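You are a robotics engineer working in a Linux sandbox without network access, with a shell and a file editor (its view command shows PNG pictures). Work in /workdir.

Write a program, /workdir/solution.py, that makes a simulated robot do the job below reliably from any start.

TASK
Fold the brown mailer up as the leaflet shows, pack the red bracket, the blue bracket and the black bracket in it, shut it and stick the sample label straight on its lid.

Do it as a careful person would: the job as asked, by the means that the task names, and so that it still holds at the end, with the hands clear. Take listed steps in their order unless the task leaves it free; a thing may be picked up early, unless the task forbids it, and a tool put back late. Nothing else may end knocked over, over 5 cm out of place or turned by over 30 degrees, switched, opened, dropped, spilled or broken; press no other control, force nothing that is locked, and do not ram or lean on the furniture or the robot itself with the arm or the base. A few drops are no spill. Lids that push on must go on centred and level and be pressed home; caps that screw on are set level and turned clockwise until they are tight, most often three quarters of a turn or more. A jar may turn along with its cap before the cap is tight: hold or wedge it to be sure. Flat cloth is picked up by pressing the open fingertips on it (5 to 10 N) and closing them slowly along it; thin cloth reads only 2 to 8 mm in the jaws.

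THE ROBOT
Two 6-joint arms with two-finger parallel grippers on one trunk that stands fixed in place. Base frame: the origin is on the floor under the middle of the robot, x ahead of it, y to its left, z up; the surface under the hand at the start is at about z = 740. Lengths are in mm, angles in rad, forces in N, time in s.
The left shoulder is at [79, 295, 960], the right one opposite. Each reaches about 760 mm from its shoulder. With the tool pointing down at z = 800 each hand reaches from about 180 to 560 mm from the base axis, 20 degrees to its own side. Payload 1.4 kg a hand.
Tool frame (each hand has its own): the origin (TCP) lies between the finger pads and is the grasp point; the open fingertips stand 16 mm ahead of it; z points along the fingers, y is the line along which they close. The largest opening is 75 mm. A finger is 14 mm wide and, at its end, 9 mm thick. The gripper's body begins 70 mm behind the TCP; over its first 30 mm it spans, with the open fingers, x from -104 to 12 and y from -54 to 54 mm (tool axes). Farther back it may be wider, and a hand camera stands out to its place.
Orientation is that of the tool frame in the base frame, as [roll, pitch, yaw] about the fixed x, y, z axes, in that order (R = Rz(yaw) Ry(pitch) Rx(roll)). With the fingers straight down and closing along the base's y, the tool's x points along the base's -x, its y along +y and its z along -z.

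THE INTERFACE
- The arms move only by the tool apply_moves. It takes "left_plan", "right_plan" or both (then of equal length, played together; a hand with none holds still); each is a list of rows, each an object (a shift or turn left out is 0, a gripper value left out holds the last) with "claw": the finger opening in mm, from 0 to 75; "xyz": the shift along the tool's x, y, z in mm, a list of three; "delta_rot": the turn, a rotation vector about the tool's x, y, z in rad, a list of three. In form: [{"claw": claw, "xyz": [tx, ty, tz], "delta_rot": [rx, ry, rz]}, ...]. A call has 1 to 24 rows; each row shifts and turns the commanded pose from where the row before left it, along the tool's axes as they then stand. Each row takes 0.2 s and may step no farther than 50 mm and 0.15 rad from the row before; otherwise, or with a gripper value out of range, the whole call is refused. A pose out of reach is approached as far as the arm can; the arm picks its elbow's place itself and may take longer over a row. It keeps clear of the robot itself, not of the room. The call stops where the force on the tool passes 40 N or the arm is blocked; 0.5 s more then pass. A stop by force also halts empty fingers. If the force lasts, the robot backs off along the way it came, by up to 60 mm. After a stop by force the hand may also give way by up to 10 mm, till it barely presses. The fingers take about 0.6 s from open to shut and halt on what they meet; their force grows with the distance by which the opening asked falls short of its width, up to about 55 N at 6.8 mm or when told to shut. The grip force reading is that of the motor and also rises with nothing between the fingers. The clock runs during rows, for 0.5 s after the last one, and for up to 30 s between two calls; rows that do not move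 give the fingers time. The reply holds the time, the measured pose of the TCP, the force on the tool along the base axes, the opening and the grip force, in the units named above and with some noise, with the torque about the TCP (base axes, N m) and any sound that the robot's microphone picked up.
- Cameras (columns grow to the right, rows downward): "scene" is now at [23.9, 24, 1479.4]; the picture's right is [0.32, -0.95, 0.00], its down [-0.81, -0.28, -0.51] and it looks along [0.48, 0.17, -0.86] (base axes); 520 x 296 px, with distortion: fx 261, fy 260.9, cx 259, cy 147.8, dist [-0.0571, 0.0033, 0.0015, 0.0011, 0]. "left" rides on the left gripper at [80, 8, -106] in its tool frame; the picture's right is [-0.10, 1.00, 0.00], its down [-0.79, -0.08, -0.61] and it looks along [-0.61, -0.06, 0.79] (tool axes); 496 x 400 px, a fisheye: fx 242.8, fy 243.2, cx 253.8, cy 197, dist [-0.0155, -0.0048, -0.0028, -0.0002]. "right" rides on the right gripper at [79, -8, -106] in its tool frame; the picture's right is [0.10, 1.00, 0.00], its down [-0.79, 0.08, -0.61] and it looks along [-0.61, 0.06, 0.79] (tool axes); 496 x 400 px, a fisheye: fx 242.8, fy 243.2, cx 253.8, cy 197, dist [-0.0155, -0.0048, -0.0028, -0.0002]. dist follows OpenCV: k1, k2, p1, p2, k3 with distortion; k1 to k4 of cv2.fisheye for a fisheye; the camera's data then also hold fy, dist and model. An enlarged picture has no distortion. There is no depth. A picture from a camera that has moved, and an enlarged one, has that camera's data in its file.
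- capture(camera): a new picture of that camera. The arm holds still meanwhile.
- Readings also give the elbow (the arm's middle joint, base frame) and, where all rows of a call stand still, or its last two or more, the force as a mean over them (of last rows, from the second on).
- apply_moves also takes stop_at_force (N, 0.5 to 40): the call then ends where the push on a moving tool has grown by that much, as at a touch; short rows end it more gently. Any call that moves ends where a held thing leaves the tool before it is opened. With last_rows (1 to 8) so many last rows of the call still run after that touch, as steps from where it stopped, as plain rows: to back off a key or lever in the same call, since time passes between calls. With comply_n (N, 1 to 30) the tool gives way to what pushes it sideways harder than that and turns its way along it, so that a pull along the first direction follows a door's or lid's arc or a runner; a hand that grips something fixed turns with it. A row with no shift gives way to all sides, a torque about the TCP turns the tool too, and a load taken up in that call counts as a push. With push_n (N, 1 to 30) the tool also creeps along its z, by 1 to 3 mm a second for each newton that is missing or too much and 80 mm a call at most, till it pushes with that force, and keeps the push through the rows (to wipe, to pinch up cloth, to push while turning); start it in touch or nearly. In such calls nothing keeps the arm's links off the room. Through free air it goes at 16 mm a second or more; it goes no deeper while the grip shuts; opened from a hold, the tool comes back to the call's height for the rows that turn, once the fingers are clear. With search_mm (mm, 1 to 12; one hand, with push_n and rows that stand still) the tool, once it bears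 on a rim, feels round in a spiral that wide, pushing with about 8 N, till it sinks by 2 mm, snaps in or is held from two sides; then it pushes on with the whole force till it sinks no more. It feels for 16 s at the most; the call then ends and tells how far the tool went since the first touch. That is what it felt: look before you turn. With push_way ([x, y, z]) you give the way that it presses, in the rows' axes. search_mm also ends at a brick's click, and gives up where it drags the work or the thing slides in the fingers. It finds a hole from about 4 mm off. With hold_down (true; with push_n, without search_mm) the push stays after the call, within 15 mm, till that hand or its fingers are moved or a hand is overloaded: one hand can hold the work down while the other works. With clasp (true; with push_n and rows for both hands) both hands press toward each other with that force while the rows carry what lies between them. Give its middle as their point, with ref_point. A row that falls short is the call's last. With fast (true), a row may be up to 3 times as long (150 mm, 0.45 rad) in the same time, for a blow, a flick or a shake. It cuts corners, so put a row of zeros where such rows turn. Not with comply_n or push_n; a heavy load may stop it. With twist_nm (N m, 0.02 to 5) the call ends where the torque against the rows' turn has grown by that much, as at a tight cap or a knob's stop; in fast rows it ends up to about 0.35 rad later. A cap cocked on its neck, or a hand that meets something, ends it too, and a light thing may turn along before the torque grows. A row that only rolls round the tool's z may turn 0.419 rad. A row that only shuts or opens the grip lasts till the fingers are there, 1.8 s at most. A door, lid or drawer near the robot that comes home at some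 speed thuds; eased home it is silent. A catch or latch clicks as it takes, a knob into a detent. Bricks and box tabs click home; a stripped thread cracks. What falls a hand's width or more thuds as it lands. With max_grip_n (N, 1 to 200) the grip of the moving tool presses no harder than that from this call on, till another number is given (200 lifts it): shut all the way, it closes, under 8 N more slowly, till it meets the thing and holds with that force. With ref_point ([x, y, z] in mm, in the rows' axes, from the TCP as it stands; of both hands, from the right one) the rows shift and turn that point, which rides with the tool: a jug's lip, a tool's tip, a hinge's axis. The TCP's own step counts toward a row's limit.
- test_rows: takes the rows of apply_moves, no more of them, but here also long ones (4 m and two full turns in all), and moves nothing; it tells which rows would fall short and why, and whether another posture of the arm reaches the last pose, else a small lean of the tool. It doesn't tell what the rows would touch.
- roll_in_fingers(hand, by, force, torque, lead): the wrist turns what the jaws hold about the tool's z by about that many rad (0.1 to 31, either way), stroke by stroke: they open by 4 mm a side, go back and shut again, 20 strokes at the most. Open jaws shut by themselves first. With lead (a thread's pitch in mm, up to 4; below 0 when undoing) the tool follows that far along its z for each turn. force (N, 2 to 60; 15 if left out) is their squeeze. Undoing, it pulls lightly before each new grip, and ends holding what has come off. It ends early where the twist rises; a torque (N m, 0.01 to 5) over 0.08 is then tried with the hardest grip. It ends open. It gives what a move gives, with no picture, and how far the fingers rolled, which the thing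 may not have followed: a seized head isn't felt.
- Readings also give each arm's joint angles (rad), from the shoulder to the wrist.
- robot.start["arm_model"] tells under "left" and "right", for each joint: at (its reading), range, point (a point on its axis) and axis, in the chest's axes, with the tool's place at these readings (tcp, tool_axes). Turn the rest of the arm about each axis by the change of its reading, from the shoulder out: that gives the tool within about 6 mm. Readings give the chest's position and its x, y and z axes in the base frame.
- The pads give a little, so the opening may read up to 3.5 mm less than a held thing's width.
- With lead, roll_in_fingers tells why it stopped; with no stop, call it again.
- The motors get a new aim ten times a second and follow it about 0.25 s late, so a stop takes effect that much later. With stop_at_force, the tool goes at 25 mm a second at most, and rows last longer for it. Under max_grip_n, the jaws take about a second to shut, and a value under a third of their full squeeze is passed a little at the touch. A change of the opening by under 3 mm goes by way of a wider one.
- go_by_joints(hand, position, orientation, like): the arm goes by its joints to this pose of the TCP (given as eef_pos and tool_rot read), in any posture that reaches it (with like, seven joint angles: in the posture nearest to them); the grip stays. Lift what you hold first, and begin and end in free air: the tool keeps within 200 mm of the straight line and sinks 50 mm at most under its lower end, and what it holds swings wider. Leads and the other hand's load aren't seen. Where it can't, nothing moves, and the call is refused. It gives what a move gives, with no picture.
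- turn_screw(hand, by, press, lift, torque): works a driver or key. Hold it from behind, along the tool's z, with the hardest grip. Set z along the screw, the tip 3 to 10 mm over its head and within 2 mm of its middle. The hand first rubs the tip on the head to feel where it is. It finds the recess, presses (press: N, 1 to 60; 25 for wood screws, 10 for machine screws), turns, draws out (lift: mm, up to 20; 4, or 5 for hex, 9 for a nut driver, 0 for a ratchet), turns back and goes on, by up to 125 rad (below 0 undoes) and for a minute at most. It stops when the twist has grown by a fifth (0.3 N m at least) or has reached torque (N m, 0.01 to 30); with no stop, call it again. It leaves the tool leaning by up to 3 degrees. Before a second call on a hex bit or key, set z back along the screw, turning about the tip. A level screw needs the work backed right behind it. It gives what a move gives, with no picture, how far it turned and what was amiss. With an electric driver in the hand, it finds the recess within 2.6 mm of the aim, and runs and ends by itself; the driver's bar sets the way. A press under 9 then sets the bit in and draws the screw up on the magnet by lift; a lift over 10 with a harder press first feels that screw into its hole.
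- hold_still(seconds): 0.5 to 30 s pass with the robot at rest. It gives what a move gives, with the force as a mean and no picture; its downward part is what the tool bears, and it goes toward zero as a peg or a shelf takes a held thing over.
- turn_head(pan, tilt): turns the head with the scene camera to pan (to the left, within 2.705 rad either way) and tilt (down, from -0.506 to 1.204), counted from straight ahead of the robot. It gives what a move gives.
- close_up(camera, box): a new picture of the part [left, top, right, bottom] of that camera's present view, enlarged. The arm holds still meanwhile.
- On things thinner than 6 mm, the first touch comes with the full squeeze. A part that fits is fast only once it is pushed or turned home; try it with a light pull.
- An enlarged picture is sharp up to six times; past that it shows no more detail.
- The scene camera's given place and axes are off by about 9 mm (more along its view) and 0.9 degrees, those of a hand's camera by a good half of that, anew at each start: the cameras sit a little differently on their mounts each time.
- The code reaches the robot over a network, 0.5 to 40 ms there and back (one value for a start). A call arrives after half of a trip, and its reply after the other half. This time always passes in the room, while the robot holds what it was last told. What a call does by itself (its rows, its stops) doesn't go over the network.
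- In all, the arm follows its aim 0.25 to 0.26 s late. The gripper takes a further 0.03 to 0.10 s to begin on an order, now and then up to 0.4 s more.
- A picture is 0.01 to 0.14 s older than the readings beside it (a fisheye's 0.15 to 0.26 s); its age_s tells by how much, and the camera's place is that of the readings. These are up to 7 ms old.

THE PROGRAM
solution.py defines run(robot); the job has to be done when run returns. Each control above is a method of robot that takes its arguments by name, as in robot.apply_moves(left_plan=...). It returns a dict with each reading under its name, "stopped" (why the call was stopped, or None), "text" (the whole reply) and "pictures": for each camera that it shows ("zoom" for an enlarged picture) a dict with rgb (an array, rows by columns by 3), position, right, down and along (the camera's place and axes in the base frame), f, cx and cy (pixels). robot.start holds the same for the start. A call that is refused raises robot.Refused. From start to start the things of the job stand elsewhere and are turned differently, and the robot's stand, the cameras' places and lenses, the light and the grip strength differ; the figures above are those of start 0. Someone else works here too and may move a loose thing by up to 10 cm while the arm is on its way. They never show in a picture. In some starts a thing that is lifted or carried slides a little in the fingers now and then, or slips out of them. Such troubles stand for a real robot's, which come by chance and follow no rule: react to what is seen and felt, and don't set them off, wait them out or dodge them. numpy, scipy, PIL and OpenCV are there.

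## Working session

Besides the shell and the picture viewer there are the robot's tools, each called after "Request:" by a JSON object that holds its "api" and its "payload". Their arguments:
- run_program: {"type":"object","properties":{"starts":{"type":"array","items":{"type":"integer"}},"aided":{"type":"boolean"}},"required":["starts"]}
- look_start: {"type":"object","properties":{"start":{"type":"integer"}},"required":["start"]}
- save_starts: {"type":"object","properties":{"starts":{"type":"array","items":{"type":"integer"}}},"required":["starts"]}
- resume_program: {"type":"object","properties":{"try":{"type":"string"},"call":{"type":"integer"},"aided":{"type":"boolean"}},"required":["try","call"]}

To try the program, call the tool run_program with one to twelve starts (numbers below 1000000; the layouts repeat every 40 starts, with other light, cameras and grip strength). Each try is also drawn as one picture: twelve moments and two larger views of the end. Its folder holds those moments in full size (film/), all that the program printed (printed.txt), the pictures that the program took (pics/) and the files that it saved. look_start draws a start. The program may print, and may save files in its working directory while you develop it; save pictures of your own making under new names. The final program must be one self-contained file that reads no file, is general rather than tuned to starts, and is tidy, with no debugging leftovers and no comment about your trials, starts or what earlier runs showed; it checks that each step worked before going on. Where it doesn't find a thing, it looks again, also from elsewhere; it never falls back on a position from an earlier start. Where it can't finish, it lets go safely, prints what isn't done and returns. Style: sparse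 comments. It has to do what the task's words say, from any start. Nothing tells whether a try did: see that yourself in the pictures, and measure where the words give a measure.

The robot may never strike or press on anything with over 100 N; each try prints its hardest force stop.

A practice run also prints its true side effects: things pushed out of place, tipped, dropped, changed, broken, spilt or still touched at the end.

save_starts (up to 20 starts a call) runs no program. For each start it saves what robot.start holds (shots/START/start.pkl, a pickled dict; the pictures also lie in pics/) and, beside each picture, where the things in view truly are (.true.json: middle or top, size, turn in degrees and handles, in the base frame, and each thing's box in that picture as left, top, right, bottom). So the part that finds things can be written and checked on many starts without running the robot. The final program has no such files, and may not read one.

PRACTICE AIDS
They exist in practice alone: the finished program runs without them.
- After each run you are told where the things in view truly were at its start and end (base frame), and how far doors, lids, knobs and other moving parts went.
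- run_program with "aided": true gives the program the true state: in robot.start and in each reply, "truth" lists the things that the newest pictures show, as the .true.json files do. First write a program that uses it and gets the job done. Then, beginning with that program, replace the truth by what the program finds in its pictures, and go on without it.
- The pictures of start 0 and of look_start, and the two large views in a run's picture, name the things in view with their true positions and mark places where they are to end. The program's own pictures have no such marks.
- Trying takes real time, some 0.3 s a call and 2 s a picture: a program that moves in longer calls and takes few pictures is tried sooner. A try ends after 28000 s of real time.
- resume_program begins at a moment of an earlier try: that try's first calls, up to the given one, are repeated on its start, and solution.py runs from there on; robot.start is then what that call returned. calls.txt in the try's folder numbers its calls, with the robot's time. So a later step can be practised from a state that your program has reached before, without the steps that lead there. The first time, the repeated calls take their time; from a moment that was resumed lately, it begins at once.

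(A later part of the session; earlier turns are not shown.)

```bash
cd /workdir; sed -n 332,346p src/n_job.py; cat tmp/f2.py; cat src/f_plan.py
```

```text
                    missed = self.rate(bench, works, PLACES[chunk[k]] @ MISSES, -12).min()
                    left = min(room[k], max(missed + 6, room[k] - 10)) + min(slide(bench, self.box, PLACES[chunk[k]])[1], 0)
                    if worth(left) - cost[chunk[k]] > top:
                        top, best = worth(left) - cost[chunk[k]], (left, PLACES[chunk[k]])
        return best

    def find_place(self, works, wishes=()):
        """Where to do the work; if it can be, a place that also suits the work to come. Clears brackets off it."""
        room, place = self.search(self.bench, [*works, *wishes], 4, 5) if wishes else (0, None)
        if room < 7:
            room, place = self.search(self.bench, works, -8)
        if room < 6 and self.brackets:
            bare = self.bench.without(*self.brackets)
            more, there = self.search(bare, works, room + 3)
            if more > room + 3:
exec(open('/workdir/tmp/t2.py').read().split("if __name__")[0])
P=np.array([flat(x,y,rad(yaw)) for x in range(280,461,20) for y in range(80,341,25) for yaw in range(-140,-69,10)])
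for n in map(int,sys.argv[1:]):
    j=mkjob(n); b=j.box.bent({'front':22}); out=[]
    for h in HANDS:
        pin=wall_pin(b,other(h)); w=hoisting(b,h).helped(pin,slice(1,7,2)).choose(j.rig,j.bench); out.append(round(w.room))
    box=j.box.bent({'front':84}); print('L',n,j.bench.front,'hoist',out); h='right'
    for d,dx,t in ((0,0,0),(50,-15,0),(90,-25,0),(70,-30,-12),(100,-50,-20)):
        D=flat(dx,d,rad(t),0); e=box.moved(box.pose@D)
        st=[box,pitched(box,30,25,D),pitched(box,86,10,D),e.bent({'back':80})]; needs=[levering(box,h,D),heeling(box,h),crushing(e,other(h))]
        r=rate_places(j.rig,j.bench,P,st,needs,-12); k=r.argmax(); b=box.moved(P[k])
        print('  ',(d,dx,t),pz(P[k]),'%.0f'%r[k],(r>0).sum(),'foot',[int(footing(j.bench,s,(P[k]@inv(box.pose))[None])[0]) for s in st],end=' ')
        if d==70:
            why2(j.rig,j.bench,levering(b,h,D),lim=8); why2(j.rig,j.bench,heeling(b,h),lim=8)
        else: print()


# ---------------------------------------------------------------- the hand's bulk

AMPLE = 28  # gaps are not told apart beyond this


class Block:
    """A convex piece of the hand, from its rectangular sections (z, x from, x to, y from, y to)."""

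    def __init__(self, *sections):
        corners = vec(*[(x, y, z) for z, x0, x1, y0, y1 in sections for x in (x0, x1) for y in (y0, y1)])
        self.corners = corners
        self.faces = np.unique(ConvexHull(corners).equations.round(5), axis=0).astype(np.float32)
        edges = [(k, k ^ bit) for k in range(len(corners)) for bit in (1, 2)] + list(enumerate(range(4, len(corners))))
        points = np.concatenate([np.linspace(corners[a], corners[b], 2 + int(np.ptp(corners[[a, b]], axis=0).max() / 38))
                                 for a, b in edges])
        self.points = points[np.unique((points / 13).round(), axis=0, return_index=True)[1]]

    def distance(self, points):
        """The least gap to each of a stack of clouds, given as (x, y, z) by clouds by points."""
        low, high = self.corners.min(0) - AMPLE, self.corners.max(0) + AMPLE
        near = np.logical_and.reduce([(p > a) & (p < b) for p, a, b in zip(points, np.float32(low), np.float32(high))])
        found = np.full(near.shape, AMPLE, np.float32)
        found[near] = (self.faces[:, :3] @ points[:, near] + self.faces[:, 3:]).max(0)
        return found.min(1)


FINGER = [Block((16, -6, 8, 0, 9), (0, -22, 8, 0, 10), (-32, -56, 8, 0, 17)),
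          Block((-32, -56, 8, 0, 17), (-50, -90, 8, 0, 26), (-66, -90, 8, 0, 28))]
BODY = [Block((-58, -92, 10, -44, 44), (-70, -104, 12, -54, 54), (-126, -102, 11, -56, 56)),
        Block((-96, 0, 100, -28, 28), (-140, 0, 108, -28, 28)),
        Block((-120, -80, -8, -36, 36), (-205, -84, -4, -40, 40))]

# Balls (x, y, z, radius) that stand for the hand, the two wrist links and the forearm.
BALLS = [vec(*b) for b in (
    [(-6, -3, -77, 19), (-66, 6, -68, 11), (-98, -35, -100, 8), (-100, 35, -98, 6), (-50, -35, -97, 9),
     (-44, 39, -99, 9), (-18, -54, -113, 6), (-12, 35, -97, 8), (-44, 4, -146, 34), (91, 0, -124, 10), (39, 2, -124, 4)],
    [(-2, 0, 2, 38), (66, 0, -9, 39)],
    [(0, -28, 13, 35), (2, 31, 12, 33), (68, 0, 83, 37), (-29, 0, 37, 9)],
    [(-53, 0, 0, 32), (-121, 0, 0, 29), (-178, 0, 8, 54), (-250, 0, 0, 42)])]
RADII = np.concatenate(BALLS)[:, 3]
LINKS = slice(len(BALLS[0]), None)
NOTHING = np.zeros((0, 3))


def spread(poses, points):
    """Where points of the tool are at each of a stack of poses."""
    return points @ poses[..., :3, :3].swapaxes(-1, -2) + poses[..., None, :3, 3]


def hand_points(claw):
    finger = np.concatenate([b.points for b in FINGER]) + Y * claw / 2
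    return np.concatenate([finger, finger * (1, -1, 1)] + [b.points for b in BODY])


def balls(arm, poses):
    q = arm.ik(inv(arm.shoulder(arm.error)) @ poses)
    bearing, pitch, fore = -arm.side * q[..., 0], q[..., 1:4].sum(-1), q[..., 1:3].sum(-1) - CROOK
    out = np.stack([np.cos(bearing), np.sin(bearing), 0 * bearing], -1)
    pivot = np.cross(Z, out)
    link = np.sin(pitch)[..., None] * out + np.cos(pitch)[..., None] * Z
    along = np.sin(fore)[..., None] * out + np.cos(fore)[..., None] * Z
    swing = np.cross(link, pivot)
    x, y, z, p = np.moveaxis(poses[..., :3, :], -1, 0)
    wrist = p + WRIST[0] * x + WRIST[2] * z
    frames = [(p, x, y, z), (wrist, swing, np.cross(z, swing), z),
              (wrist - 74 * link, swing, pivot, link), (wrist - 74 * link, along, pivot, np.cross(along, pivot))]
    return np.concatenate([o[..., None, :] + b[:, :3] @ np.stack(axes, -2) for b, (o, *axes) in zip(BALLS, frames)], -2)


def posture(arm):
    """An arm's balls where the robot takes it to be, and where it is told to be."""
    return balls(arm, np.array([arm.fk(arm.q), arm.command]))


def as_read(arm, poses):
    return arm.fk(arm.solve(poses))


def apart(a, b):
    """The least gap between each of the arm postures a and all of the postures b."""
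    b = b[np.isfinite(b).all((1, 2))]
    b, radii = b.reshape(-1, 3), np.tile(RADII, len(b))
    squares = (a * a).sum(-1)[..., None] + (b * b).sum(-1) - 2 * a @ b.T
    return ((np.sqrt(np.maximum(squares, 0)) - radii).min(-1, initial=999) - RADII).min(-1)


def gaps(poses, claw, cloud):
    """How far the fingers, and the rest of the hand, stay from a cloud at each of the poses."""
    found, cloud = np.full((2, len(poses)), 99.0), np.float32(np.c_[cloud, np.ones(len(cloud))].T)
    for first in range(0, len(poses) if cloud.size else 0, 64):
        points = np.float32(np.linalg.inv(poses[first:first + 64])[:, :3].swapaxes(0, 1)) @ cloud
        found[1, first:first + 64] = np.min([b.distance(points) for b in BODY], 0)
        points[1] = np.abs(points[1]) - claw / 2
        found[0, first:first + 64] = np.min([b.distance(points) for b in FINGER], 0)
    return found


# ---------------------------------------------------------------- what stands about

class Bench:
    """The bench's front edge, and blocks (pose of the middle, half sizes) around all that must not be touched."""

    def __init__(self):
        self.front = 0.0
        self.blocks = {}

    def put(self, name, pose, xs, ys, zs):
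        limits = vec(xs, ys, zs)
        self.blocks[name] = pose @ frame(p=limits.mean(1)), np.ptp(limits, axis=1) / 2

    def without(self, *names):
        bench = Bench()
        bench.front, bench.blocks = self.front, {name: block for name, block in self.blocks.items() if name not in names}
        return bench

    def solids(self, *names):
        return [np.maximum(at(pose, half * vec(*product((-1, 1), repeat=3))), (-9999, -9999, TABLE))
                for name, (pose, half) in self.blocks.items() if name in names]

    def distance(self, points, radii=0.0, but=()):
        """The least gap to the blocks for each of a stack of point sets."""
        least, points = np.full(len(points), 50.0), np.ascontiguousarray(np.moveaxis(points, -1, 0), np.float32)
        low, high = points.min(2).T - np.max(radii) - 50, points.max(2).T + np.max(radii) + 50
        for name, (pose, half) in self.blocks.items():
            extent = np.abs(pose[:3, :3]) @ half
            near = ((low < pose[:3, 3] + extent) & (high > pose[:3, 3] - extent)).all(1)
            if name not in but and near.any():
                local = np.tensordot(np.float32(pose[:3, :3].T), points[:, near] - np.float32(pose[:3, 3, None, None]), 1)
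                beyond = np.abs(local) - np.float32(half[:, None, None])
                found = np.sqrt((np.maximum(beyond, 0) ** 2).sum(0)) + np.minimum(beyond.max(0), 0)
                least[near] = np.minimum(least[near], (found - radii).min(1))
        return least


def trunk_gap(points):
    x, y, z = np.moveaxis(points, -1, 0)
    return np.minimum(*[np.hypot(np.maximum(a, 0), np.maximum(b, 0)) + np.minimum(np.maximum(a, b), 0)
                        for a, b in ((x - 166, z - 864), (x - 88, np.minimum(np.abs(y) - 240, z - 1000)))])


def reach(arm, poses):
    """How far, in mm, each pose is from the limits of the arm's reach."""
    q = arm.solve(poses)
    free = np.minimum(np.minimum(arm.margin(q), 2.5 - q[..., 2]) * 150, 64 * (q[..., 2] - CROOK) ** 2) - 3
    return np.where(free > 0, free, -99)


def told(arm, poses, pushes):
    """Where the arm has to be told to go to press at these poses, and how far that stretches it."""
    q = np.nan_to_num(arm.solve(poses))
    more = arm.strain(q, pushes)
    stretch = arm.stretch(q, q + more)
    return arm.truly(q + more / np.maximum(stretch, 1)[:, None]), stretch


def postures(arm, legs):
    """The postures that an arm will pass through, or be told to, along legs."""
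    poses, _, pushes = map(np.array, zip(*legs))
    return balls(arm, as_read(arm, np.r_[poses, told(arm, poses, pushes)[0]]))


def leeway(arm, bench, poses, claw, mate=None, but=(), push=0 * Z):
    """The least room that each pose leaves to the arm's limits, the trunk, the clutter and the other arm."""
    free = reach(arm, poses)
    k = np.flatnonzero(free > 0)
    if len(k):
        b, hand = balls(arm, poses[k]), spread(poses[k], hand_points(claw))
        found = [free[k], bench.distance(hand, 4, but), bench.distance(b[:, LINKS], RADII[LINKS] + 4)]
        stances = [(poses[k], b, hand)]
        if np.abs(push).max() > 3:
            orders, stretch = told(arm, poses[k], np.broadcast_to(push, (len(poses), 3))[k])
            found.append(125 - 100 * stretch)
            stances.append((orders, balls(arm, orders), spread(orders, hand_points(claw))))
        for stance, b, hand in stances:
            found += [(trunk_gap(b) - RADII).min(1), trunk_gap(hand).min(1)]
            if mate is not None:
                found.append(0.7 * apart(balls(arm, as_read(arm, stance)), mate) - 4)
        free[k] = np.nan_to_num(np.min(found, 0), nan=-99)
    return free


def elbow_room(poses, claw, cloud, touched):
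    """The least room that each pose leaves to the bench top and the mailer. The fingers may meet `touched`."""
    upper = hand_points(claw)
    free = (poses[:, 2, :3] @ upper[upper[:, 2] < -20].T).min(1) + poses[:, 2, 3] - TABLE
    k = np.flatnonzero(free > -5)
    fingers, body = gaps(poses[k], claw, touched)
    free[k] = np.min([free[k], body, np.where(fingers > 0, 99, 12 + 4 * fingers), *gaps(poses[k], claw, cloud)], 0)
    return free


def link_room(arm, poses, cloud):
    """The least room that the wrist and forearm leave to the mailer."""
    centres, cloud = balls(arm, poses)[:, LINKS], cloud[cloud[:, 2] > TABLE + 40][::2]
    squares = (centres * centres).sum(-1)[..., None] + (cloud * cloud).sum(-1) - 2 * centres @ cloud.T
    return (np.sqrt(np.abs(squares.min(-1, initial=1e4))) - RADII[LINKS]).min(1)


# ---------------------------------------------------------------- choosing among ways to move

class Ways:
    """Ways for a hand to do one thing: each step has a stack of tool poses, one for each way."""

    def __init__(self, hand, cost=0.0, but=()):
        self.hand, self.cost, self.but, self.steps, self.grip = hand, cost, but, [], 0
        self.helper, self.together = None, slice(None)

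    def helped(self, helper, together=slice(None)):
        """Names ways for the other hand, one of which has to fit in beside these steps."""
        self.helper, self.together = helper, together
        return self

    def add(self, poses, claw, cloud=NOTHING, touched=NOTHING, push=0 * Z):
        self.steps.append((poses, claw, cloud, touched, push))

    def rooms(self, arm, bench, mate, steps):
        free = np.full(len(steps[0][0]), 99.0)
        for poses, claw, _, _, push in steps:
            k = np.flatnonzero(free > -12)
            free[k] = np.minimum(free[k], leeway(arm, bench, poses[k], claw, mate, self.but, push))
        for poses, claw, cloud, touched, _ in steps:
            k = np.flatnonzero(free > -12)
            free[k] = np.min([free[k], elbow_room(poses[k], claw, cloud, touched), link_room(arm, poses[k], cloud) + 3], 0)
        return free

    def straying(self, near):
        """A cost for starting away from where the hand is."""
        return 0 if near is None else np.minimum(np.linalg.norm((self.steps[0][0] - near) * (20, 20, 20, 0.1), axis=(1, 2)), 6)

    def scores(self, free, near=None):
        return np.minimum(free, 8) + np.minimum(free, 24) / 4 + 3 * np.minimum(free, 0) - self.cost - self.straying(near)

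    def shared(self, rig, bench, steps, helping, free, order):
        """The room that is left to both hands, for the first few ways of an order."""
        left = np.full(len(free), -99.0)
        for k in order:
            if free[k] > left.max() < 10:
                mate = postures(rig[self.hand], [(poses[k], claw, push) for poses, claw, _, _, push in steps[self.together]])
                left[k] = min(free[k], self.helper.rooms(rig[self.helper.hand], bench, mate, helping).max())
        return left

    def choose(self, rig, bench, mate=None, near=None):
        """Notes the best way's number, legs, room and score."""
        free = self.rooms(rig[self.hand], bench, mate, self.steps)
        if self.helper:
            free = self.shared(rig, bench, self.steps, self.helper.steps, free, np.argsort(-self.scores(free, near))[:12])
        scores = self.scores(free, near)
        self.way = k = np.argmax(scores)
        self.room, self.score = free[k], scores[k]
        self.legs = [(poses[k], claw, push) for poses, claw, _, _, push in self.steps]
        return self

    def groups(self):
        return [self.steps]

    @cached_property
    def sample(self):
        """Some of the ways that keep clear of the mailer itself."""
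        samples = []
        for steps in self.groups():
            order, own = np.random.default_rng(0).permutation(len(steps[0][0])), np.zeros(0)
            while len(own) < len(order) and (own >= 4).sum() < 48:
                some = order[len(own):len(own) + 256]
                own = np.r_[own, np.min([elbow_room(poses[some], *more[:3]) for poses, *more in steps], 0)]
            samples.append(order[:len(own)][own >= min(own.max() - 4, 4)][:48])
        return samples

    def placed(self, rig, bench, shifts, floor):
        """The room of the best way, with the mailer moved by each of the shifts."""
        least = np.full(len(shifts), 99.0)
        for steps, good in zip(self.groups(), self.sample):
            best = np.full(len(shifts), -99.0)
            for some in np.split(good, [6]):
                live = np.flatnonzero((least > floor) & (best < np.minimum(least, 18)))
                free = np.full((len(live), len(some)), 99.0)
                for check in (lambda poses, *_: reach(rig[self.hand], poses),
                              lambda poses, claw, push: leeway(rig[self.hand], bench, poses, claw, None, self.but, push)):
                    for poses, claw, _, _, push in steps:
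                        n, k = np.nonzero(free > np.maximum(best[live], floor)[:, None])
                        free[n, k] = np.minimum(free[n, k], check(shifts[live[n]] @ poses[some[k]], claw,
                                                                  shifts[live[n], :3, :3] @ push))
                best[live] = np.maximum(best[live], free.max(1, initial=-99))
            least = np.minimum(least, best)
        for n in np.flatnonzero(least > floor) if self.helper else ():
            steps, helping = self.sampled(shifts[n]), self.helper.sampled(shifts[n])
            free = self.rooms(rig[self.hand], bench, None, steps)
            least[n] = self.shared(rig, bench, steps, helping, free, np.argsort(-free)[:4]).max()
        return least

    def sampled(self, shift):
        return [(shift @ poses[self.sample[0]], claw, NOTHING, NOTHING, shift[:3, :3] @ push) for poses, claw, _, _, push in self.steps]


class Weave(Ways):
    """A motion whose steps may each be taken in an attitude of its own."""

    def groups(self):
        return [[step] for step in self.steps]

    def part(self, k):
        ways = Ways(self.hand, self.cost)
        ways.add(*self.steps[k])
        return ways

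    def choose(self, rig, bench, mate=None, near=None):
        arm = rig[self.hand]
        frees = [self.rooms(arm, bench, mate, steps) for steps in self.groups()]
        total, before, trail = np.zeros(1), None, []
        for (poses, *_), free in zip(self.steps, frees):
            cost = np.maximum(16 - free, 0) ** 2 / 16 + self.cost + (0 if trail else self.straying(near))
            keep = np.argsort(cost)[:260]
            q = np.nan_to_num(arm.ik(poses[keep]), nan=9)
            turning = np.zeros(len(q)) if before is None else ((before[:, None] - q) ** 2 * (4, 2, 2, 2, 2, 1)).sum(-1)
            sums = total[:, None] + 8 * turning
            total, before = sums.min(0) + cost[keep], q
            trail.append((keep, sums.argmin(0)))
        k, picks = total.argmin(), []
        for keep, came in trail[::-1]:
            picks.insert(0, keep[k])
            k = came[k]
        self.room = self.score = min(free[k] for free, k in zip(frees, picks))
        self.legs = [(poses[k], claw, push) for (poses, claw, _, _, push), k in zip(self.steps, picks)]
        return self


PLACES = np.array([flat(x, y, rad(yaw)) for x in range(300, 541, 20) for y in range(-120, 341, 25)
                   for yaw in range(-160, -29, 10)])
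MISSES = np.array([flat(5 * x, 5 * y, rad(1.5 * x * y), 0) for x in (-1, 1) for y in (-1, 1)])


def distances(places, pose):
    """How far places lie from a pose, in mm, with turning counted in."""
    return np.linalg.norm((places - pose) * (110, 110, 0, 1), axis=(-2, -1))


def footing(bench, box, shifts):
    """The mailer's room among the clutter, and that of its base on the bench."""
    corners = spread(shifts, at(box.pose, list(product((-WALL_X, WALL_X), (-WALL_Y, WALL_Y), [0]))))
    cloud = box.cloud()
    cloud = cloud[np.unique((cloud / 36).round(), axis=0, return_index=True)[1]]
    cloud = spread(shifts, cloud)
    return np.min([corners[..., 0].min(1) - bench.front + 20, bench.distance(cloud, 6), trunk_gap(cloud).min(1)], 0)


def rate_places(rig, bench, places, states, needs, floor=0):
    """The least room that a stretch of work leaves if the mailer lies at each of the places."""
    shifts = places @ inv(states[0].pose)
    free = np.full(len(places), 99.0)
    for rate in ([lambda s, b=b: footing(bench, b, s) for b in states]
                 + [lambda s, w=w: w.placed(rig, bench, s, floor) for w in needs]):
        k = np.flatnonzero(free > floor)
        if len(k):
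            free[k] = np.minimum(free[k], rate(shifts[k]))
    return free


def slide(bench, box, place):
    """Poses along which the mailer can be slid to a place, and the room lacking on them."""
    middle = frame(p=at(inv(box.pose), box.cloud().mean(0)) * (1, 1, 0))
    start, end = (vec(*(t @ middle)[:2, 3], 200 * (wrap(yaw_of(t) + 1) - 1)) for t in (box.pose, place))
    rng, best = np.random.default_rng(0), (-np.inf,)
    for attempt in range(300):
        vias = [start + (end - start) * s + rng.normal(size=3) * 70 for s in np.sort(rng.random(min(attempt, 1 + attempt % 2)))]
        stations = [start] + vias + [end]
        line = np.concatenate([[start]] + [np.linspace(a, b, 2 + int(np.linalg.norm(b - a) / 22))[1:]
                                           for a, b in zip(stations, stations[1:])])
        poses = stack(turns(line[:, 2:] / 200 * Z), xyz(line[:, 0], line[:, 1], TABLE)) @ inv(middle)
        free = footing(bench, box, poses @ inv(box.pose))
        steps = np.arange(len(free))
        room = (free - np.min([free[0] + steps - 2, free[-1] + steps[::-1] - 2, 0 * steps + 8], 0)).min()
        best = max(best, (min(room, 0) - len(poses) / 20, poses, room), key=lambda b: b[0])
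        if best[2] >= 0 and (attempt == 0 or attempt > 60):
            break
    return best[1:]


# ---------------------------------------------------------------- through free air

def lifted(arm, pose, height):
    """Joints for a posture that high above a pose, drawn in toward the shoulder as far as need be."""
    inward = unit((arm.points[0] - pose[:3, 3]) * (1, 1, 0))
    q = arm.solve(np.array([shifted(pose, Z * height + inward * s) for s in np.arange(0, 200, 10)]))
    q = q[np.argmax(q[:, 2] > 0.7)] if (q[:, 2] > 0.7).any() else arm.q
    return np.clip(q, arm.limits[:, 0] + 0.08, arm.limits[:, 1] - 0.08)


def route(arm, bench, goal, claw, cloud, mate, but=(), high=False):
    """Tool poses along straight joint motions that keep clear of everything, and the room lacking on them."""
    start, end = arm.solve(arm.aim), arm.solve(goal)
    start = start if arm.margin(start) > 0 else arm.q
    if arm.margin(end) < 0:
        raise Failed("a pose is out of the %s arm's reach" % arm.hand)
    rng, rest, best = np.random.default_rng(0), arm.solve(home_pose(arm)), (-np.inf, None)
    heights = [(0, 0), (40, 40), (100, 40), (40, 100), (100, 100), (160, 160), (220, 220)]
    for attempt in range(70):
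        up, down = heights[attempt % 7]
        vias = [lifted(arm, arm.aim, up), lifted(arm, goal, down)] if up else []
        if attempt >= 7:
            middle = (start + end) / 2 if attempt % 2 else rest
            via = middle + rng.normal(size=6) * (0.2, 0.25, 0.25, 0.3, 0.35, 0.5) * (attempt > 20)
            vias.insert(len(vias) // 2, np.clip(via, arm.limits[:, 0] + 0.1, arm.limits[:, 1] - 0.1))
        stations = [start] + vias + [end]
        q = np.concatenate([np.linspace(a, b, 2 + int(np.abs((b - a) * (18, 18, 14, 11, 11, 11)).max()))[1:]
                            for a, b in zip(stations, stations[1:])])
        poses = arm.truly(q)
        ends = np.minimum(np.arange(len(q)) + 1, np.arange(len(q))[::-1])
        wanted, widest = np.minimum(ends * 6 - 4, 22), max(claw, arm.claw)
        score = (leeway(arm, bench, poses, widest, mate, but) - np.minimum(wanted, 14))[:-1].min(initial=9)
        if score > best[0]:
            free = np.min([elbow_room(poses, widest, cloud, NOTHING), elbow_room(poses, claw, cloud, NOTHING),
                           link_room(arm, poses, cloud), spread(poses, hand_points(widest))[..., 2].min(1) - TABLE,
                           (backed(poses, -85)[:, 2, 3] - TABLE - 60) if high else 99 + 0 * ends], 0)
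            best = max(best, (min(score, (free - wanted)[:-1].min(initial=9)), q), key=lambda b: b[0])
        if best[0] >= (0 if attempt < 14 else -5):
            break
    return [arm.truly(q) for q in best[1][:-1]] + [goal], best[0]


def home_pose(arm):
    return frame(attitude(180, 0, 22), (310, arm.side * 335, 1050))
```

```bash
cd /workdir; cat src/b_rig.py src/m_watch.py
```

```text
# ---------------------------------------------------------------- the robot

DOWN = np.diag([-1.0, 1.0, -1.0])


class Eye:
    """What a camera's true mount (error[:6]) and lens (error[6:9]) have beyond the given ones."""

    def __init__(self, pic):
        self.pic = {k: v for k, v in pic.items() if k != "rgb"}
        self.tone = bench_tone(pic)
        self.nominal = np.eye(4)
        self.error = np.zeros(9)
        self.tips = [None, None]

    def corrected(self, pic, error=None):
        scale, du, dv = (self.error if error is None else error)[6:9]
        zoom = pic["f"] / self.pic["f"]
        return dict(pic, f=pic["f"] * (1 + scale), fy=pic.get("fy", pic["f"]) * (1 + scale),
                    cx=pic["cx"] + du * zoom, cy=pic["cy"] + dv * zoom)


class Rig:
    """Moves both hands along true poses and keeps track of what they were told."""

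    def __init__(self, robot):
        self.robot = robot
        self.arms = {h: Arm(h, robot.start) for h in HANDS}
        self.last, self.clicks = robot.start, 0
        self.eyes = {name: Eye(pic) for name, pic in robot.start["pictures"].items()}
        for hand, arm in self.arms.items():
            self.eyes[hand].nominal = inv(arm.fk(arm.q)) @ camera_pose(robot.start["pictures"][hand])

    def __getitem__(self, hand):
        return self.arms[hand]

    def call(self, name, **args):
        reply = getattr(self.robot, name)(**args)
        if "left_eef_pos" in reply:
            self.last = reply
            for arm in self.arms.values():
                arm.note(reply)
        self.clicks += sum(line.count("click") for line in reply["text"].splitlines() if line.startswith("heard"))
        return reply

    def wait(self, seconds):
        self.call("hold_still", seconds=seconds)

    def send(self, rows):
        """One call of rows, each a dict hand -> (commanded pose, opening)."""
        plans = {}
        for hand in rows[0]:
            arm = self[hand]
            plans[hand + "_plan"] = plan = []
            for pose, arm.claw in (row[hand] for row in rows):
                step = inv(arm.command) @ pose
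                shift, turn = step[:3, 3].round(1), rotvec(step[:3, :3]).round(3)
                plan.append({"xyz": shift.tolist(), "delta_rot": turn.tolist(), "claw": float(np.clip(arm.claw, 0, 75))})
                arm.command = arm.command @ frame(rot(turn), shift)
        return self.heed(self.call("apply_moves", **plans))

    def heed(self, reply):
        """Notes what a stop, or a pose not reached, has done to the commanded poses."""
        for hand, arm in self.arms.items():
            short = re.search(hand + r" hand out of reach.*?: row ([\d, ]+)\(.*?short by ([\d.]+) mm and ([\d.]+) rad", reply["text"])
            if short:
                arm.astray += len(short[1].split(",")) * (1 + float(short[2]) + 60 * float(short[3]))
            if reply["stopped"]:
                arm.command, arm.astray = arm.read, 0.0
        return reply

    def play(self, rows, restore=True):
        """Plays rows, and takes them up again where card has merely slid out of the fingers.
        Any stop relaxes both arms, so an idle hand has its push restored."""
        holds = {hand: (arm.command, arm.claw) for hand, arm in self.arms.items()}
        moving, slips = list(rows[0]), 0
        while rows:
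            batch, here = [], {hand: self[hand].command for hand in rows[0]}
            for row in rows:
                count = int(max(max(np.divide(gap(here[h], row[h][0]), (49, 0.147))) for h in row)) + 1
                batch += [{h: (blend(here[h], row[h][0], (k + 1) / count), row[h][1]) for h in row} for k in range(count)]
                here = {h: row[h][0] for h in row}
            reply, rows = self.send(batch[:24]), batch[24:]
            why = reply["stopped"] or ("a hand fell short" if max(self[hand].astray for hand in here) > 25 else "")
            if "left the tool" in why and slips < 4:
                done = int(re.search(r"in row (\d+)", reply["text"])[1])
                rows, slips = [dict(holds, **row) for row in batch[done - 1:]], slips + 1
            elif why:
                for hand in moving:
                    self[hand].forget()
                idle = {hand: hold for hand, hold in holds.items() if hand not in moving}
                if reply["stopped"] and idle and restore:
                    self.play([idle], False)
                raise (Stopped if reply["stopped"] else Failed)(why)

    def move(self, step=25.0, turn=0.12, rest=0, **ways):
        """ways: hand -> leg or legs; a leg is a true pose, or (pose, opening), or (pose, opening, push)."""
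        ways = {h: w if isinstance(w, list) else [w] for h, w in ways.items()}
        rows, here = [], {h: (self[h].aim, self[h].claw, self[h].push) for h in ways}
        for k in range(max(map(len, ways.values()))):
            goals = {}
            for hand, way in ways.items():
                leg = way[min(k, len(way) - 1)]
                leg = leg if isinstance(leg, tuple) else (leg,)
                goals[hand] = leg + (None, here[hand][1], np.zeros(3))[len(leg):]
            count = int(np.ceil(max(max(*np.divide(gap(here[h][0], goals[h][0]), (step, turn)), 1,
                                        np.linalg.norm(goals[h][2] - here[h][2]) / 4) for h in ways)))
            for s in np.arange(1, count + 1) / count:
                rows.append({})
                for hand in ways:
                    (a, ca, fa), (b, cb, fb) = here[hand], goals[hand]
                    rows[-1][hand] = self[hand].order(blend(a, b, s), fa + s * (fb - fa)), ca + s * (cb - ca)
            here = goals
        self.play(rows + rows[-1:] * rest)

    def go(self, hand, legs, step=6.0, turn=0.07, rest=1):
        self.move(step, turn, rest, **{hand: legs})

    def strive(self, hand, legs, *pace, **more):
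        """As go, for legs that bear on something. Tells whether the arm got through."""
        try:
            self.go(hand, legs, *pace, **more)
        except Stopped:
            return False
        return True

    def press(self, hand, leg, *pace, **more):
        """A leg that ends in a hard push; if that stops the arm, it is tried more gently."""
        pose, claw, push = leg
        if not any(self.strive(hand, (pose, claw, push * share), *pace, **more) for share in (1, 0.7, 0.45)):
            raise Stopped("the %s arm is held up" % hand)

    def settle(self, hand):
        """After a move through free air: allows for where the arm has come to rest."""
        arm = self[hand]
        arm.bias = np.clip(arm.bias + 0.8 * (arm.q - arm.want), -0.025, 0.025)

    def jump(self, hand, pose):
        arm = self[hand]
        q = arm.solve(pose)
        order = arm.fk(q)
        reply = self.call("go_by_joints", hand=hand, position=order[:3, 3].tolist(),
                          orientation=Rotation.from_matrix(order[:3, :3]).as_euler("xyz").tolist(),
                          like=np.insert(q, 2, 0).tolist())
        arm.command, arm.astray, arm.bias = order, 0.0, np.zeros(6)
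        self.heed(reply)
        arm.forget()

    def grip(self, hand, claw, rest=1):
        self.play([{hand: (self[hand].command, claw)}] * (1 + rest))

    def look(self, camera, box=None):
        if box is None:
            pic = self.call("capture", camera=camera)["pictures"][camera]
        else:
            pic = self.call("close_up", camera=camera, box=[int(b) for b in box])["pictures"]["zoom"]
        eye = self.eyes[camera]
        base = camera_pose(pic) if camera == "scene" else self[camera].pose @ eye.nominal
        view = View(eye.corrected(pic), base @ nudge(eye.error), eye.tone)
        view.raw, view.camera = pic, camera
        return view


# ---------------------------------------------------------------- keeping track of things

def finger_solids(arm):
    return [at(arm.pose, (block.corners + Y * arm.width / 2) * (1, s, 1)) for block in FINGER for s in (1, -1)]


def arm_solids(arm):
    """Convex pieces that together cover an arm."""
    joints = [at(link, p) for link, p in zip(arm.links(arm.q), arm.points)]
    ball = unit(vec(*[p for p in product((-1, 0, 1), repeat=3) if any(p)]))
    centres = balls(arm, arm.pose)[LINKS]
    limbs = [np.r_[a + ball * 50, b + ball * 45] for a, b in zip(joints[1:3], joints[2:4])]
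    return (finger_solids(arm) + [at(arm.pose, block.corners) for block in BODY] + limbs
            + [c + ball * (r + 3) for c, r in zip(centres, RADII[LINKS]) if np.isfinite(c).all()])


class Watch:
    """What is known of the things on the bench."""

    def __init__(self, robot):
        self.rig = Rig(robot)
        self.bench, self.box, self.label = Bench(), None, None
        self.brackets, self.lies, self.doubt, self.locked = {}, {}, {}, []

    def look(self, camera, points=None, pad=8):
        """A view, and the parts of the robot that stand in it."""
        view = self.rig.look(camera, None if points is None or camera != "scene" else zoom_box(self.rig, points, pad))
        view.robot = [solid for hand, arm in self.rig.arms.items()
                      for solid in (finger_solids(arm) if hand == camera else arm_solids(arm))]
        return view

    def expect(self, angles, doubt=20):
        self.box = self.box.bent(angles)
        self.doubt.update(dict.fromkeys(angles, doubt))

    def in_box(self, pose):
        return (np.abs(at(inv(self.box.pose), pose[:3, 3])[:2]) < (WALL_X, WALL_Y)).all()

    def place_bracket(self, colour, pose, lies=False):
        self.bench = self.bench.without(colour)
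        self.brackets[colour], self.lies[colour] = pose, lies
        if not self.in_box(pose):
            self.bench.put(colour, pose, *np.c_[BRACKET[lies].min((0, 1)), BRACKET[lies].max((0, 1))])

    def place_label(self, pose):
        self.label = pose
        self.bench.put("feeder", pose, *FEEDER)
        self.bench.put("label", pose, (-32, 32), (-42, 40), (-8, 8))

    def sight_bracket(self, colour, camera, near=None):
        """A bracket's pose and whether it lies on its side, or None."""
        view = self.look(camera, None if near is None else near + cuboid((-130, 130), (-130, 130), [0]), 0)
        hidden = self.bench.solids("tray", "fixtures", "feeder") * (colour != "red")
        rough = find_bracket(view, colour, view.robot + hidden, near)
        if rough is None:
            return None
        if near is None:
            return rough, False
        rough = shifted(rough, Z * CARD * self.in_box(rough))
        starts = [(self.brackets[colour], self.lies[colour])] if colour in self.brackets else []
        starts += [(rough, False), (rough, True), (rough @ flat(0, 0, np.pi, 0), True)]
        ends = view.cam[:3, 3], rough[:3, 3] + Z * 18
        screens = [self.box.cloud([name]) for name in PANELS if at(inv(self.box.frame(name)), ends)[:, 2].prod() < 0]
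        *found, share = fit_bracket(view, colour, starts, hidden, screens)
        return found if share > 0.15 else None

    def spot(self, colour, *cameras, wide="scene"):
        """Finds a bracket anew: near its last place with the cameras, else anywhere. Tells whether it was seen."""
        for camera in cameras + (None,) * bool(wide):
            near = self.brackets[colour] if camera else (self.sight_bracket(colour, wide) or [None])[0]
            found = None if near is None else self.sight_bracket(colour, camera or wide, near[:3, 3])
            if found and (camera in (None, "scene") or gap(found[0], near)[0] < 12):
                self.place_bracket(colour, *found)
                return True
        return False

    def sight_label(self, camera, near=None):
        view = self.look(camera, None if near is None else near + cuboid((-130, 130), (-130, 130), [0]), 0)
        found = [on_feeder(view, pose) for pose in find_label(view, near=near)]
        return next((pose for pose in found if pose is not None), None)

    def spot_label(self, *cameras, wide="scene"):
        for camera in cameras + (None,) * bool(wide):
            near = self.label if camera else self.sight_label(wide)
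            found = None if near is None else self.sight_label(camera or wide, near[:3, 3])
            if found is not None:
                self.place_label(found)
                return True
        return False

    def label_on_lid(self):
        """The label's pose from where it should be on the lid, or None."""
        place = label_places(self.box)[0]
        found = find_label(self.look("scene", self.box.cloud(), 12), place[2, 3], place[:3, 3])
        return inv(place) @ found[0] if found else None

    def views(self, hand, pad=8):
        return [self.look(camera, self.box.cloud(), pad) for camera in ("scene", *([hand] if hand else HANDS))]

    def observe(self, hand=None):
        """Reads the mailer's pose and folds from the head's camera and from a hand's, or both hands'."""
        doubt = {name: self.doubt.get(name, 3) for name in CREASES}
        for side in self.locked:
            doubt.update(dict.fromkeys(flap(side) + EARS[side], 1))
        for pad, reach in ((8, 3), (50, 5), (300, 6)):
            box, left, tally = match([Sight(view, self.box) for view in self.views(hand, pad)], self.box, doubt, reach)
            moved = distances(box.pose, self.box.pose)
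            if lost(tally) < 0.3:
                self.box, self.doubt = box, {name: d for name, d in left.items() if d > 7}
                if moved < 35 and pad < 300:
                    return
        if lost(tally) >= 0.3:
            raise Lost("the mailer doesn't lie on the bench as it should")
```

```bash
cd /workdir; cat exp/dev.py exp/aid.py; cat tr.sh
```

```text
import pickle, base64, zlib, time
np.set_printoptions(suppress=True,linewidth=200,precision=2)
_call=Rig.call
def _counted(self,name,**a):
    self.ncalls=getattr(self,'ncalls',0)+1
    r=_call(self,name,**a)
    odd=[l for l in r['text'].split('\n') if not l.startswith(('clock','left_','right_','chest','head pan','taken','stops so far')) and 'joints allow' not in l and 'times; it has' not in l]
    if odd or r['stopped']: print('  [%d]'%self.ncalls,' | '.join(odd).replace('; the commanded pose is now the measured one','').replace(', approached as far as the arm can','')[:200])
    if 'truth' in r: self.truth=r['truth']
    return r
Rig.call=_counted
def dump(obj,name,calls):
    class P(pickle.Pickler):
        def persistent_id(s,o):
            if o is ROBOT[0]: return 'robot'
            if isinstance(o,type) and o.__name__ in MINE: return o.__name__
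    with open(name+'.state','wb') as f: P(f).dump(obj)
def undump(data,robot):
    import io
    class U(pickle.Unpickler):
        def persistent_load(s,k): return robot if k=='robot' else globals()[k]
    ROBOT[0]=robot
    return U(io.BytesIO(data)).load()
ROBOT=[object()]; MINE=('Rig','Arm','Eye','Box','Bench','Job','View')
NAMES={'front wall':'front','back wall':'back','lid':'lid','tuck':'tuck','tuck flap':'tuck','lid tuck':'tuck'}
for _s in SIDES: NAMES.update({_s+' outer wall':_s+' outer',_s+' wall top':_s+' top',_s+' inner wall':_s+' inner',_s+' front ear':_s+' front ear',_s+' back ear':_s+' back ear',_s+' lid wing':_s+' wing'})
MINE=MINE+('Watch',)
def pz(T): return '(%.0f %.0f %.0f)'%(*T[:2,3],np.degrees(yaw_of(T)))
def sh(n): return ''.join(w[0] for w in n.split()) if ' ' in n else n
def tpose(t,z=TABLE): return flat(*t['centre'][:2],rad(t['yaw']),z)
_look=Watch.look
def _look2(self,camera,points=None,pad=8):
    v=_look(self,camera,points,pad); v.truth=getattr(self.rig,'truth',[]); v.arms={h:(a.pose,a.q.copy(),a.width) for h,a in self.rig.arms.items()}
    return v
Watch.look=_look2
def record(self,kind,views,**more):
    out=[dict(png=cv2.imencode('.png',v.pic['rgb'][...,::-1])[1].tobytes(),pic={k:x for k,x in v.pic.items() if k!='rgb'},cam=v.cam,camera=v.camera,tone=self.rig.eyes[v.camera].tone,robot=v.robot,truth=v.truth) for v in views]
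    with open('obs.pkl','ab') as f: pickle.dump(dict(kind=kind,call=self.rig.ncalls,views=out,blocks=dict(self.bench.blocks),front=self.bench.front,gauge=getattr(self,'gauge',None),locked=list(self.locked),packed=list(self.packed),step=getattr(self,'step',''),**more),f)
def true_box(self,views):
    ang=dict(getattr(self,'true',self.box).angles); pose=None; tilt=0; seen=set()
    for v in views:
        for t in v.truth:
            n=t['name'].replace('brown mailer ','')
            if 'now' in t and n in NAMES: ang[NAMES[n]]=t['now']; seen.add(NAMES[n])
            if t['name']=='brown mailer': pose=tpose(t); tilt=t['tilt']
    if pose is None: pose=self.box.pose
    else:
        if not hasattr(self,'gauge'): self.gauge=self.box.pose@inv(pose); print('gauge',at(self.gauge,pose[:3,3])-pose[:3,3],np.degrees(yaw_of(self.gauge)).round(1))
        pose=self.gauge@pose
    for n in ang:
        if n not in seen and self.doubt.get(n,0)>6: ang[n]=self.box.angles[n]
    b=Box(pose,ang); b.tilt=tilt; b.seen=seen
    return b
def telling(self,old,new,hand):
    d=distances(new.pose,old.pose); s=' '.join('%s=%.0f'%(sh(k),v) for k,v in new.angles.items() if abs(v-getattr(self,'said',{}).get(k,0))>2.5)
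    self.said=dict(getattr(self,'said',{}),**{k:v for k,v in new.angles.items() if abs(v-getattr(self,'said',{}).get(k,0))>2.5})
    if s or d>4: print('   #%d'%self.rig.ncalls,(pz(new.pose)+' d%.0f'%d if d>4 else ''),'tilt%d'%new.tilt if new.tilt>2 else '',s)
def _observe(self,hand=None):
    views=self.views(hand); more=[]; b=true_box(self,views)
    for n in [n for n,d in self.doubt.items() if d>6][:4]:
        if n not in b.seen:
            x,y,z=b.cloud([n]).mean(0); self.rig.call('turn_head',pan=float(np.arctan2(y,x)),tilt=float(min(1.2,np.arctan2(1479-z,np.hypot(x,y)-30))))
            more.append(self.look('scene')); b=true_box(self,views+more)
    if more: self.rig.call('turn_head',pan=0.1,tilt=1.035)
    record(self,'box',views,hand=hand,prior=(self.box.pose,dict(self.box.angles),dict(self.doubt)),true=(b.pose,b.angles,b.seen,b.tilt))
    telling(self,self.box,b,hand); self.true=b; self.box=Box(b.pose,b.angles); self.doubt={n:d for n,d in self.doubt.items() if n not in b.seen and d<24}
_real=Watch.observe
def _observe_un(self,hand=None):
    seen=[]; old,doubt=self.box,dict(self.doubt); self.look=lambda *b:(seen.append(Watch.look(self,*b)),seen[-1])[1]
    try: _real(self,hand)
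    finally:
        del self.look
        new=self.box; new.tilt=0; err=''
        if any(v.truth for v in seen):
            self.box=old; b=self.true=true_box(self,seen); self.box=new; new.tilt=b.tilt
            err=' '.join('%s:%.0f/%.0f'%(sh(k),new.angles[k],b.angles[k]) for k in b.seen if abs(new.angles[k]-b.angles[k])>(7 if k.split()[-1] not in ('top','inner') else 14) and not (k.split()[0] in self.locked and 'wing' not in k))
            if distances(new.pose,b.pose)>6: err+=' pose%s'%pz(b.pose)
            record(self,'box',seen,hand=hand,prior=(old.pose,dict(old.angles),doubt),true=(b.pose,b.angles,b.seen,b.tilt))
        else: record(self,'box',seen,hand=hand,prior=(old.pose,dict(old.angles),doubt),true=(new.pose,new.angles,set(),0))
        telling(self,old,new,hand)
        if err or len(seen)>3: print('   ERR#%d'%self.rig.ncalls,err,'%dviews'%len(seen) if len(seen)>3 else '')
Watch.observe=_observe_un if globals().get('UNAIDED') else _observe
_lol=Watch.label_on_lid
def _lol2(self):
    p=_lol(self); print('   label',None if p is None else '%s %.1f'%(p[:2,3].round(),np.degrees(wrap(yaw_of(p),np.pi)))); return p
Watch.label_on_lid=_lol2
_approach=Job.approach
def _approach2(self,make,mate=None,look=None):
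    import traceback
    f=traceback.extract_stack()[-2].name
    try: w=_approach(self,make,mate,look)
    except Failed: print('   in',f); raise
    if w.room<4: print('   %s %s room %.0f'%(f,w.hand,w.room))
    return w
Job.approach=_approach2
_fp=Job.find_place
def _fp2(self,works,wishes=()):
    t=time.time(); p=_fp(self,works,wishes)
    print('   place',pz(p) if distances(p,self.box.pose)>1 else 'stay','%.0f'%self.rate(self.bench,works,p[None],-12)[0],['%.0f'%self.rate(self.bench,[w],p[None],-12)[0] for w in wishes],'%.0fs'%(time.time()-t)); return p
Job.find_place=_fp2
_pending=Job.pending
def _pending2(self):
    what,step=_pending(self); self.step=(getattr(step,'func',step).__name__ if step else 'end'); self.nstep=getattr(self,'nstep',0)+1
    self.rig.last=None; dump(self,'s%d'%self.rig.ncalls,0)
    print('%s #%d %.0fs'%(self.step+''.join(' '+a[:3] for a in getattr(step,'args',())),self.rig.ncalls,time.time()-T0))
    if self.step in STOP or self.nfail>=MAXFAIL or self.nstep>STEPS: raise SystemExit
    return what,step
Job.pending=_pending2
_wd=Job.withdraw; Job.nfail=0
def _wd2(self):
    self.nfail+=1; print('   withdraw #%d'%self.rig.ncalls); self.rig.look('scene',zoom_box(self.rig,self.box.cloud(),30)); _wd(self)
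Job.withdraw=_wd2
for _n in ('sight_bracket','sight_label'):
    def _w(self,*a,_f=getattr(Watch,_n),_n=_n):
        seen=[]; self.look=lambda *b: (seen.append(Watch.look(self,*b)),seen[-1])[1]
        try: p=_f(self,*a)
        finally: del self.look
        record(self,_n,seen,args=a,found=p); r=p
        if p is not None and _n=='sight_bracket':
            if p[1]: print('   lies',a[0])
            p=p[0]
        name=a[0]+' bracket' if _n=='sight_bracket' else 'sample label'; t=[t for t in seen[0].truth if t['name']==name]
        if p is None: print('   no',name,'in',seen[0].camera)
        elif t and hasattr(self,'gauge'):
            e=inv(self.gauge@tpose(t[0],p[2,3]))@p; a=np.degrees(wrap(yaw_of(e),np.pi))
            if np.abs(e[:2,3]).max()>5 or abs(a)>10: print('   %s in %s off'%(name,seen[0].camera),e[:2,3].round(),a.round())
        return r
    setattr(Watch,_n,_w)
import sys,io
STEPS=globals().get('STEPS',99)
STOP=globals().get('STOP',()); MAXFAIL=globals().get('MAXFAIL',2)
def run(robot):
    global T0,print; T0=time.time()
    import builtins; print=lambda *a,**k: builtins.print(*a,**dict(dict(file=open('log.txt','a')),**k))
    try:
        if 'STATE' in globals():
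            jobs=[undump(zlib.decompress(base64.b64decode(S)),robot) for S in STATE]
            job=min(jobs,key=lambda j:sum(np.abs(j.rig[h].q-np.array(robot.start[h+'_joint angles'])[JOINTS]).sum() for h in HANDS)); job.nfail=job.nstep=0; job.rig.ncalls0=job.rig.ncalls
            if 'prepare' in globals(): prepare(job)
        else:
            ROBOT[0]=robot; job=Job(robot); job.get_ready(); job.observe()
            if 'prepare' in globals(): prepare(job)
        job.work()
    except SystemExit: pass
    except Failed as e: print('GAVE UP',e)
    except Exception:
        import traceback; print(traceback.format_exc())
def fine(job,names):
    import traceback
    f=Rig.go
    def go(self,hand,legs,step=6.0,turn=0.07,rest=1):
        st=[x.name for x in traceback.extract_stack()]
        if isinstance(legs,list) and any(n in st for n in names) and 'approach' not in st:
            for k,l in enumerate(legs): f(self,hand,l,step,turn,rest*(k==len(legs)-1))
        else: f(self,hand,legs,step,turn,rest)
    Rig.go=go
def trace(job,names,cams=None,tag=''):
    "prints after every move of these Job methods"
    import traceback
    for fn in ('move','grip','wait'):
        def w(self,*a,_f=getattr(Rig,fn),_fn=fn,**k):
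            r=_f(self,*a,**k); st=[f for f in traceback.extract_stack() if f.name in names]
            if st and not any(f.name in ('travel','approach') for f in traceback.extract_stack()):
                hs=[h for h in HANDS if h in k or (_fn=='grip' and a[0]==h)] or [getattr(job,'lasthand','left')]; h=job.lasthand=hs[0]; A=self[h]; n=self.ncalls
                b=job.box
                if any(f.name in globals().get('SEEN',()) for f in traceback.extract_stack()): b=job.true=true_box(job,[job.look(h)])
                B=inv(b.pose); e=rotvec((B@A.pose)[:3,:3]@(B@A.aim)[:3,:3].T)
                print('#%d %s'%(n,_fn[0]),h[0],at(B@A.pose,TIP).round(),'err',(at(B@A.pose,TIP)-at(B@A.aim,TIP)).round(),np.degrees(e).round(),'w%.1f/%.0f g%.0f F%.0f'%(A.width,A.claw,A.squeeze,np.linalg.norm(A.force)),
                      ' '.join('%s=%.0f'%(sh(k),b.angles[k]) for k in WATCHED if k in getattr(b,'seen',[]) and abs(b.angles[k])>2.5),'d%.0f t%d'%(distances(b.pose,job.box.pose),getattr(b,'tilt',0)),file=open('trace.txt','a'))
            return r
        setattr(Rig,fn,w)
Job.troubles=property(lambda self:(Failed,self.rig.robot.Refused))
awk -v a=$2 -v b=$3 '{n=substr($1,2)+0} n>=a && n<=b' runs/$1/trace.txt | sed 's/\[ */[/g; s/\. */ /g; s/ \]/]/g; s/-0\([] ]\)/0\1/g; s/ d0 t0//; s/  */ /g' | cut -c1-110
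```

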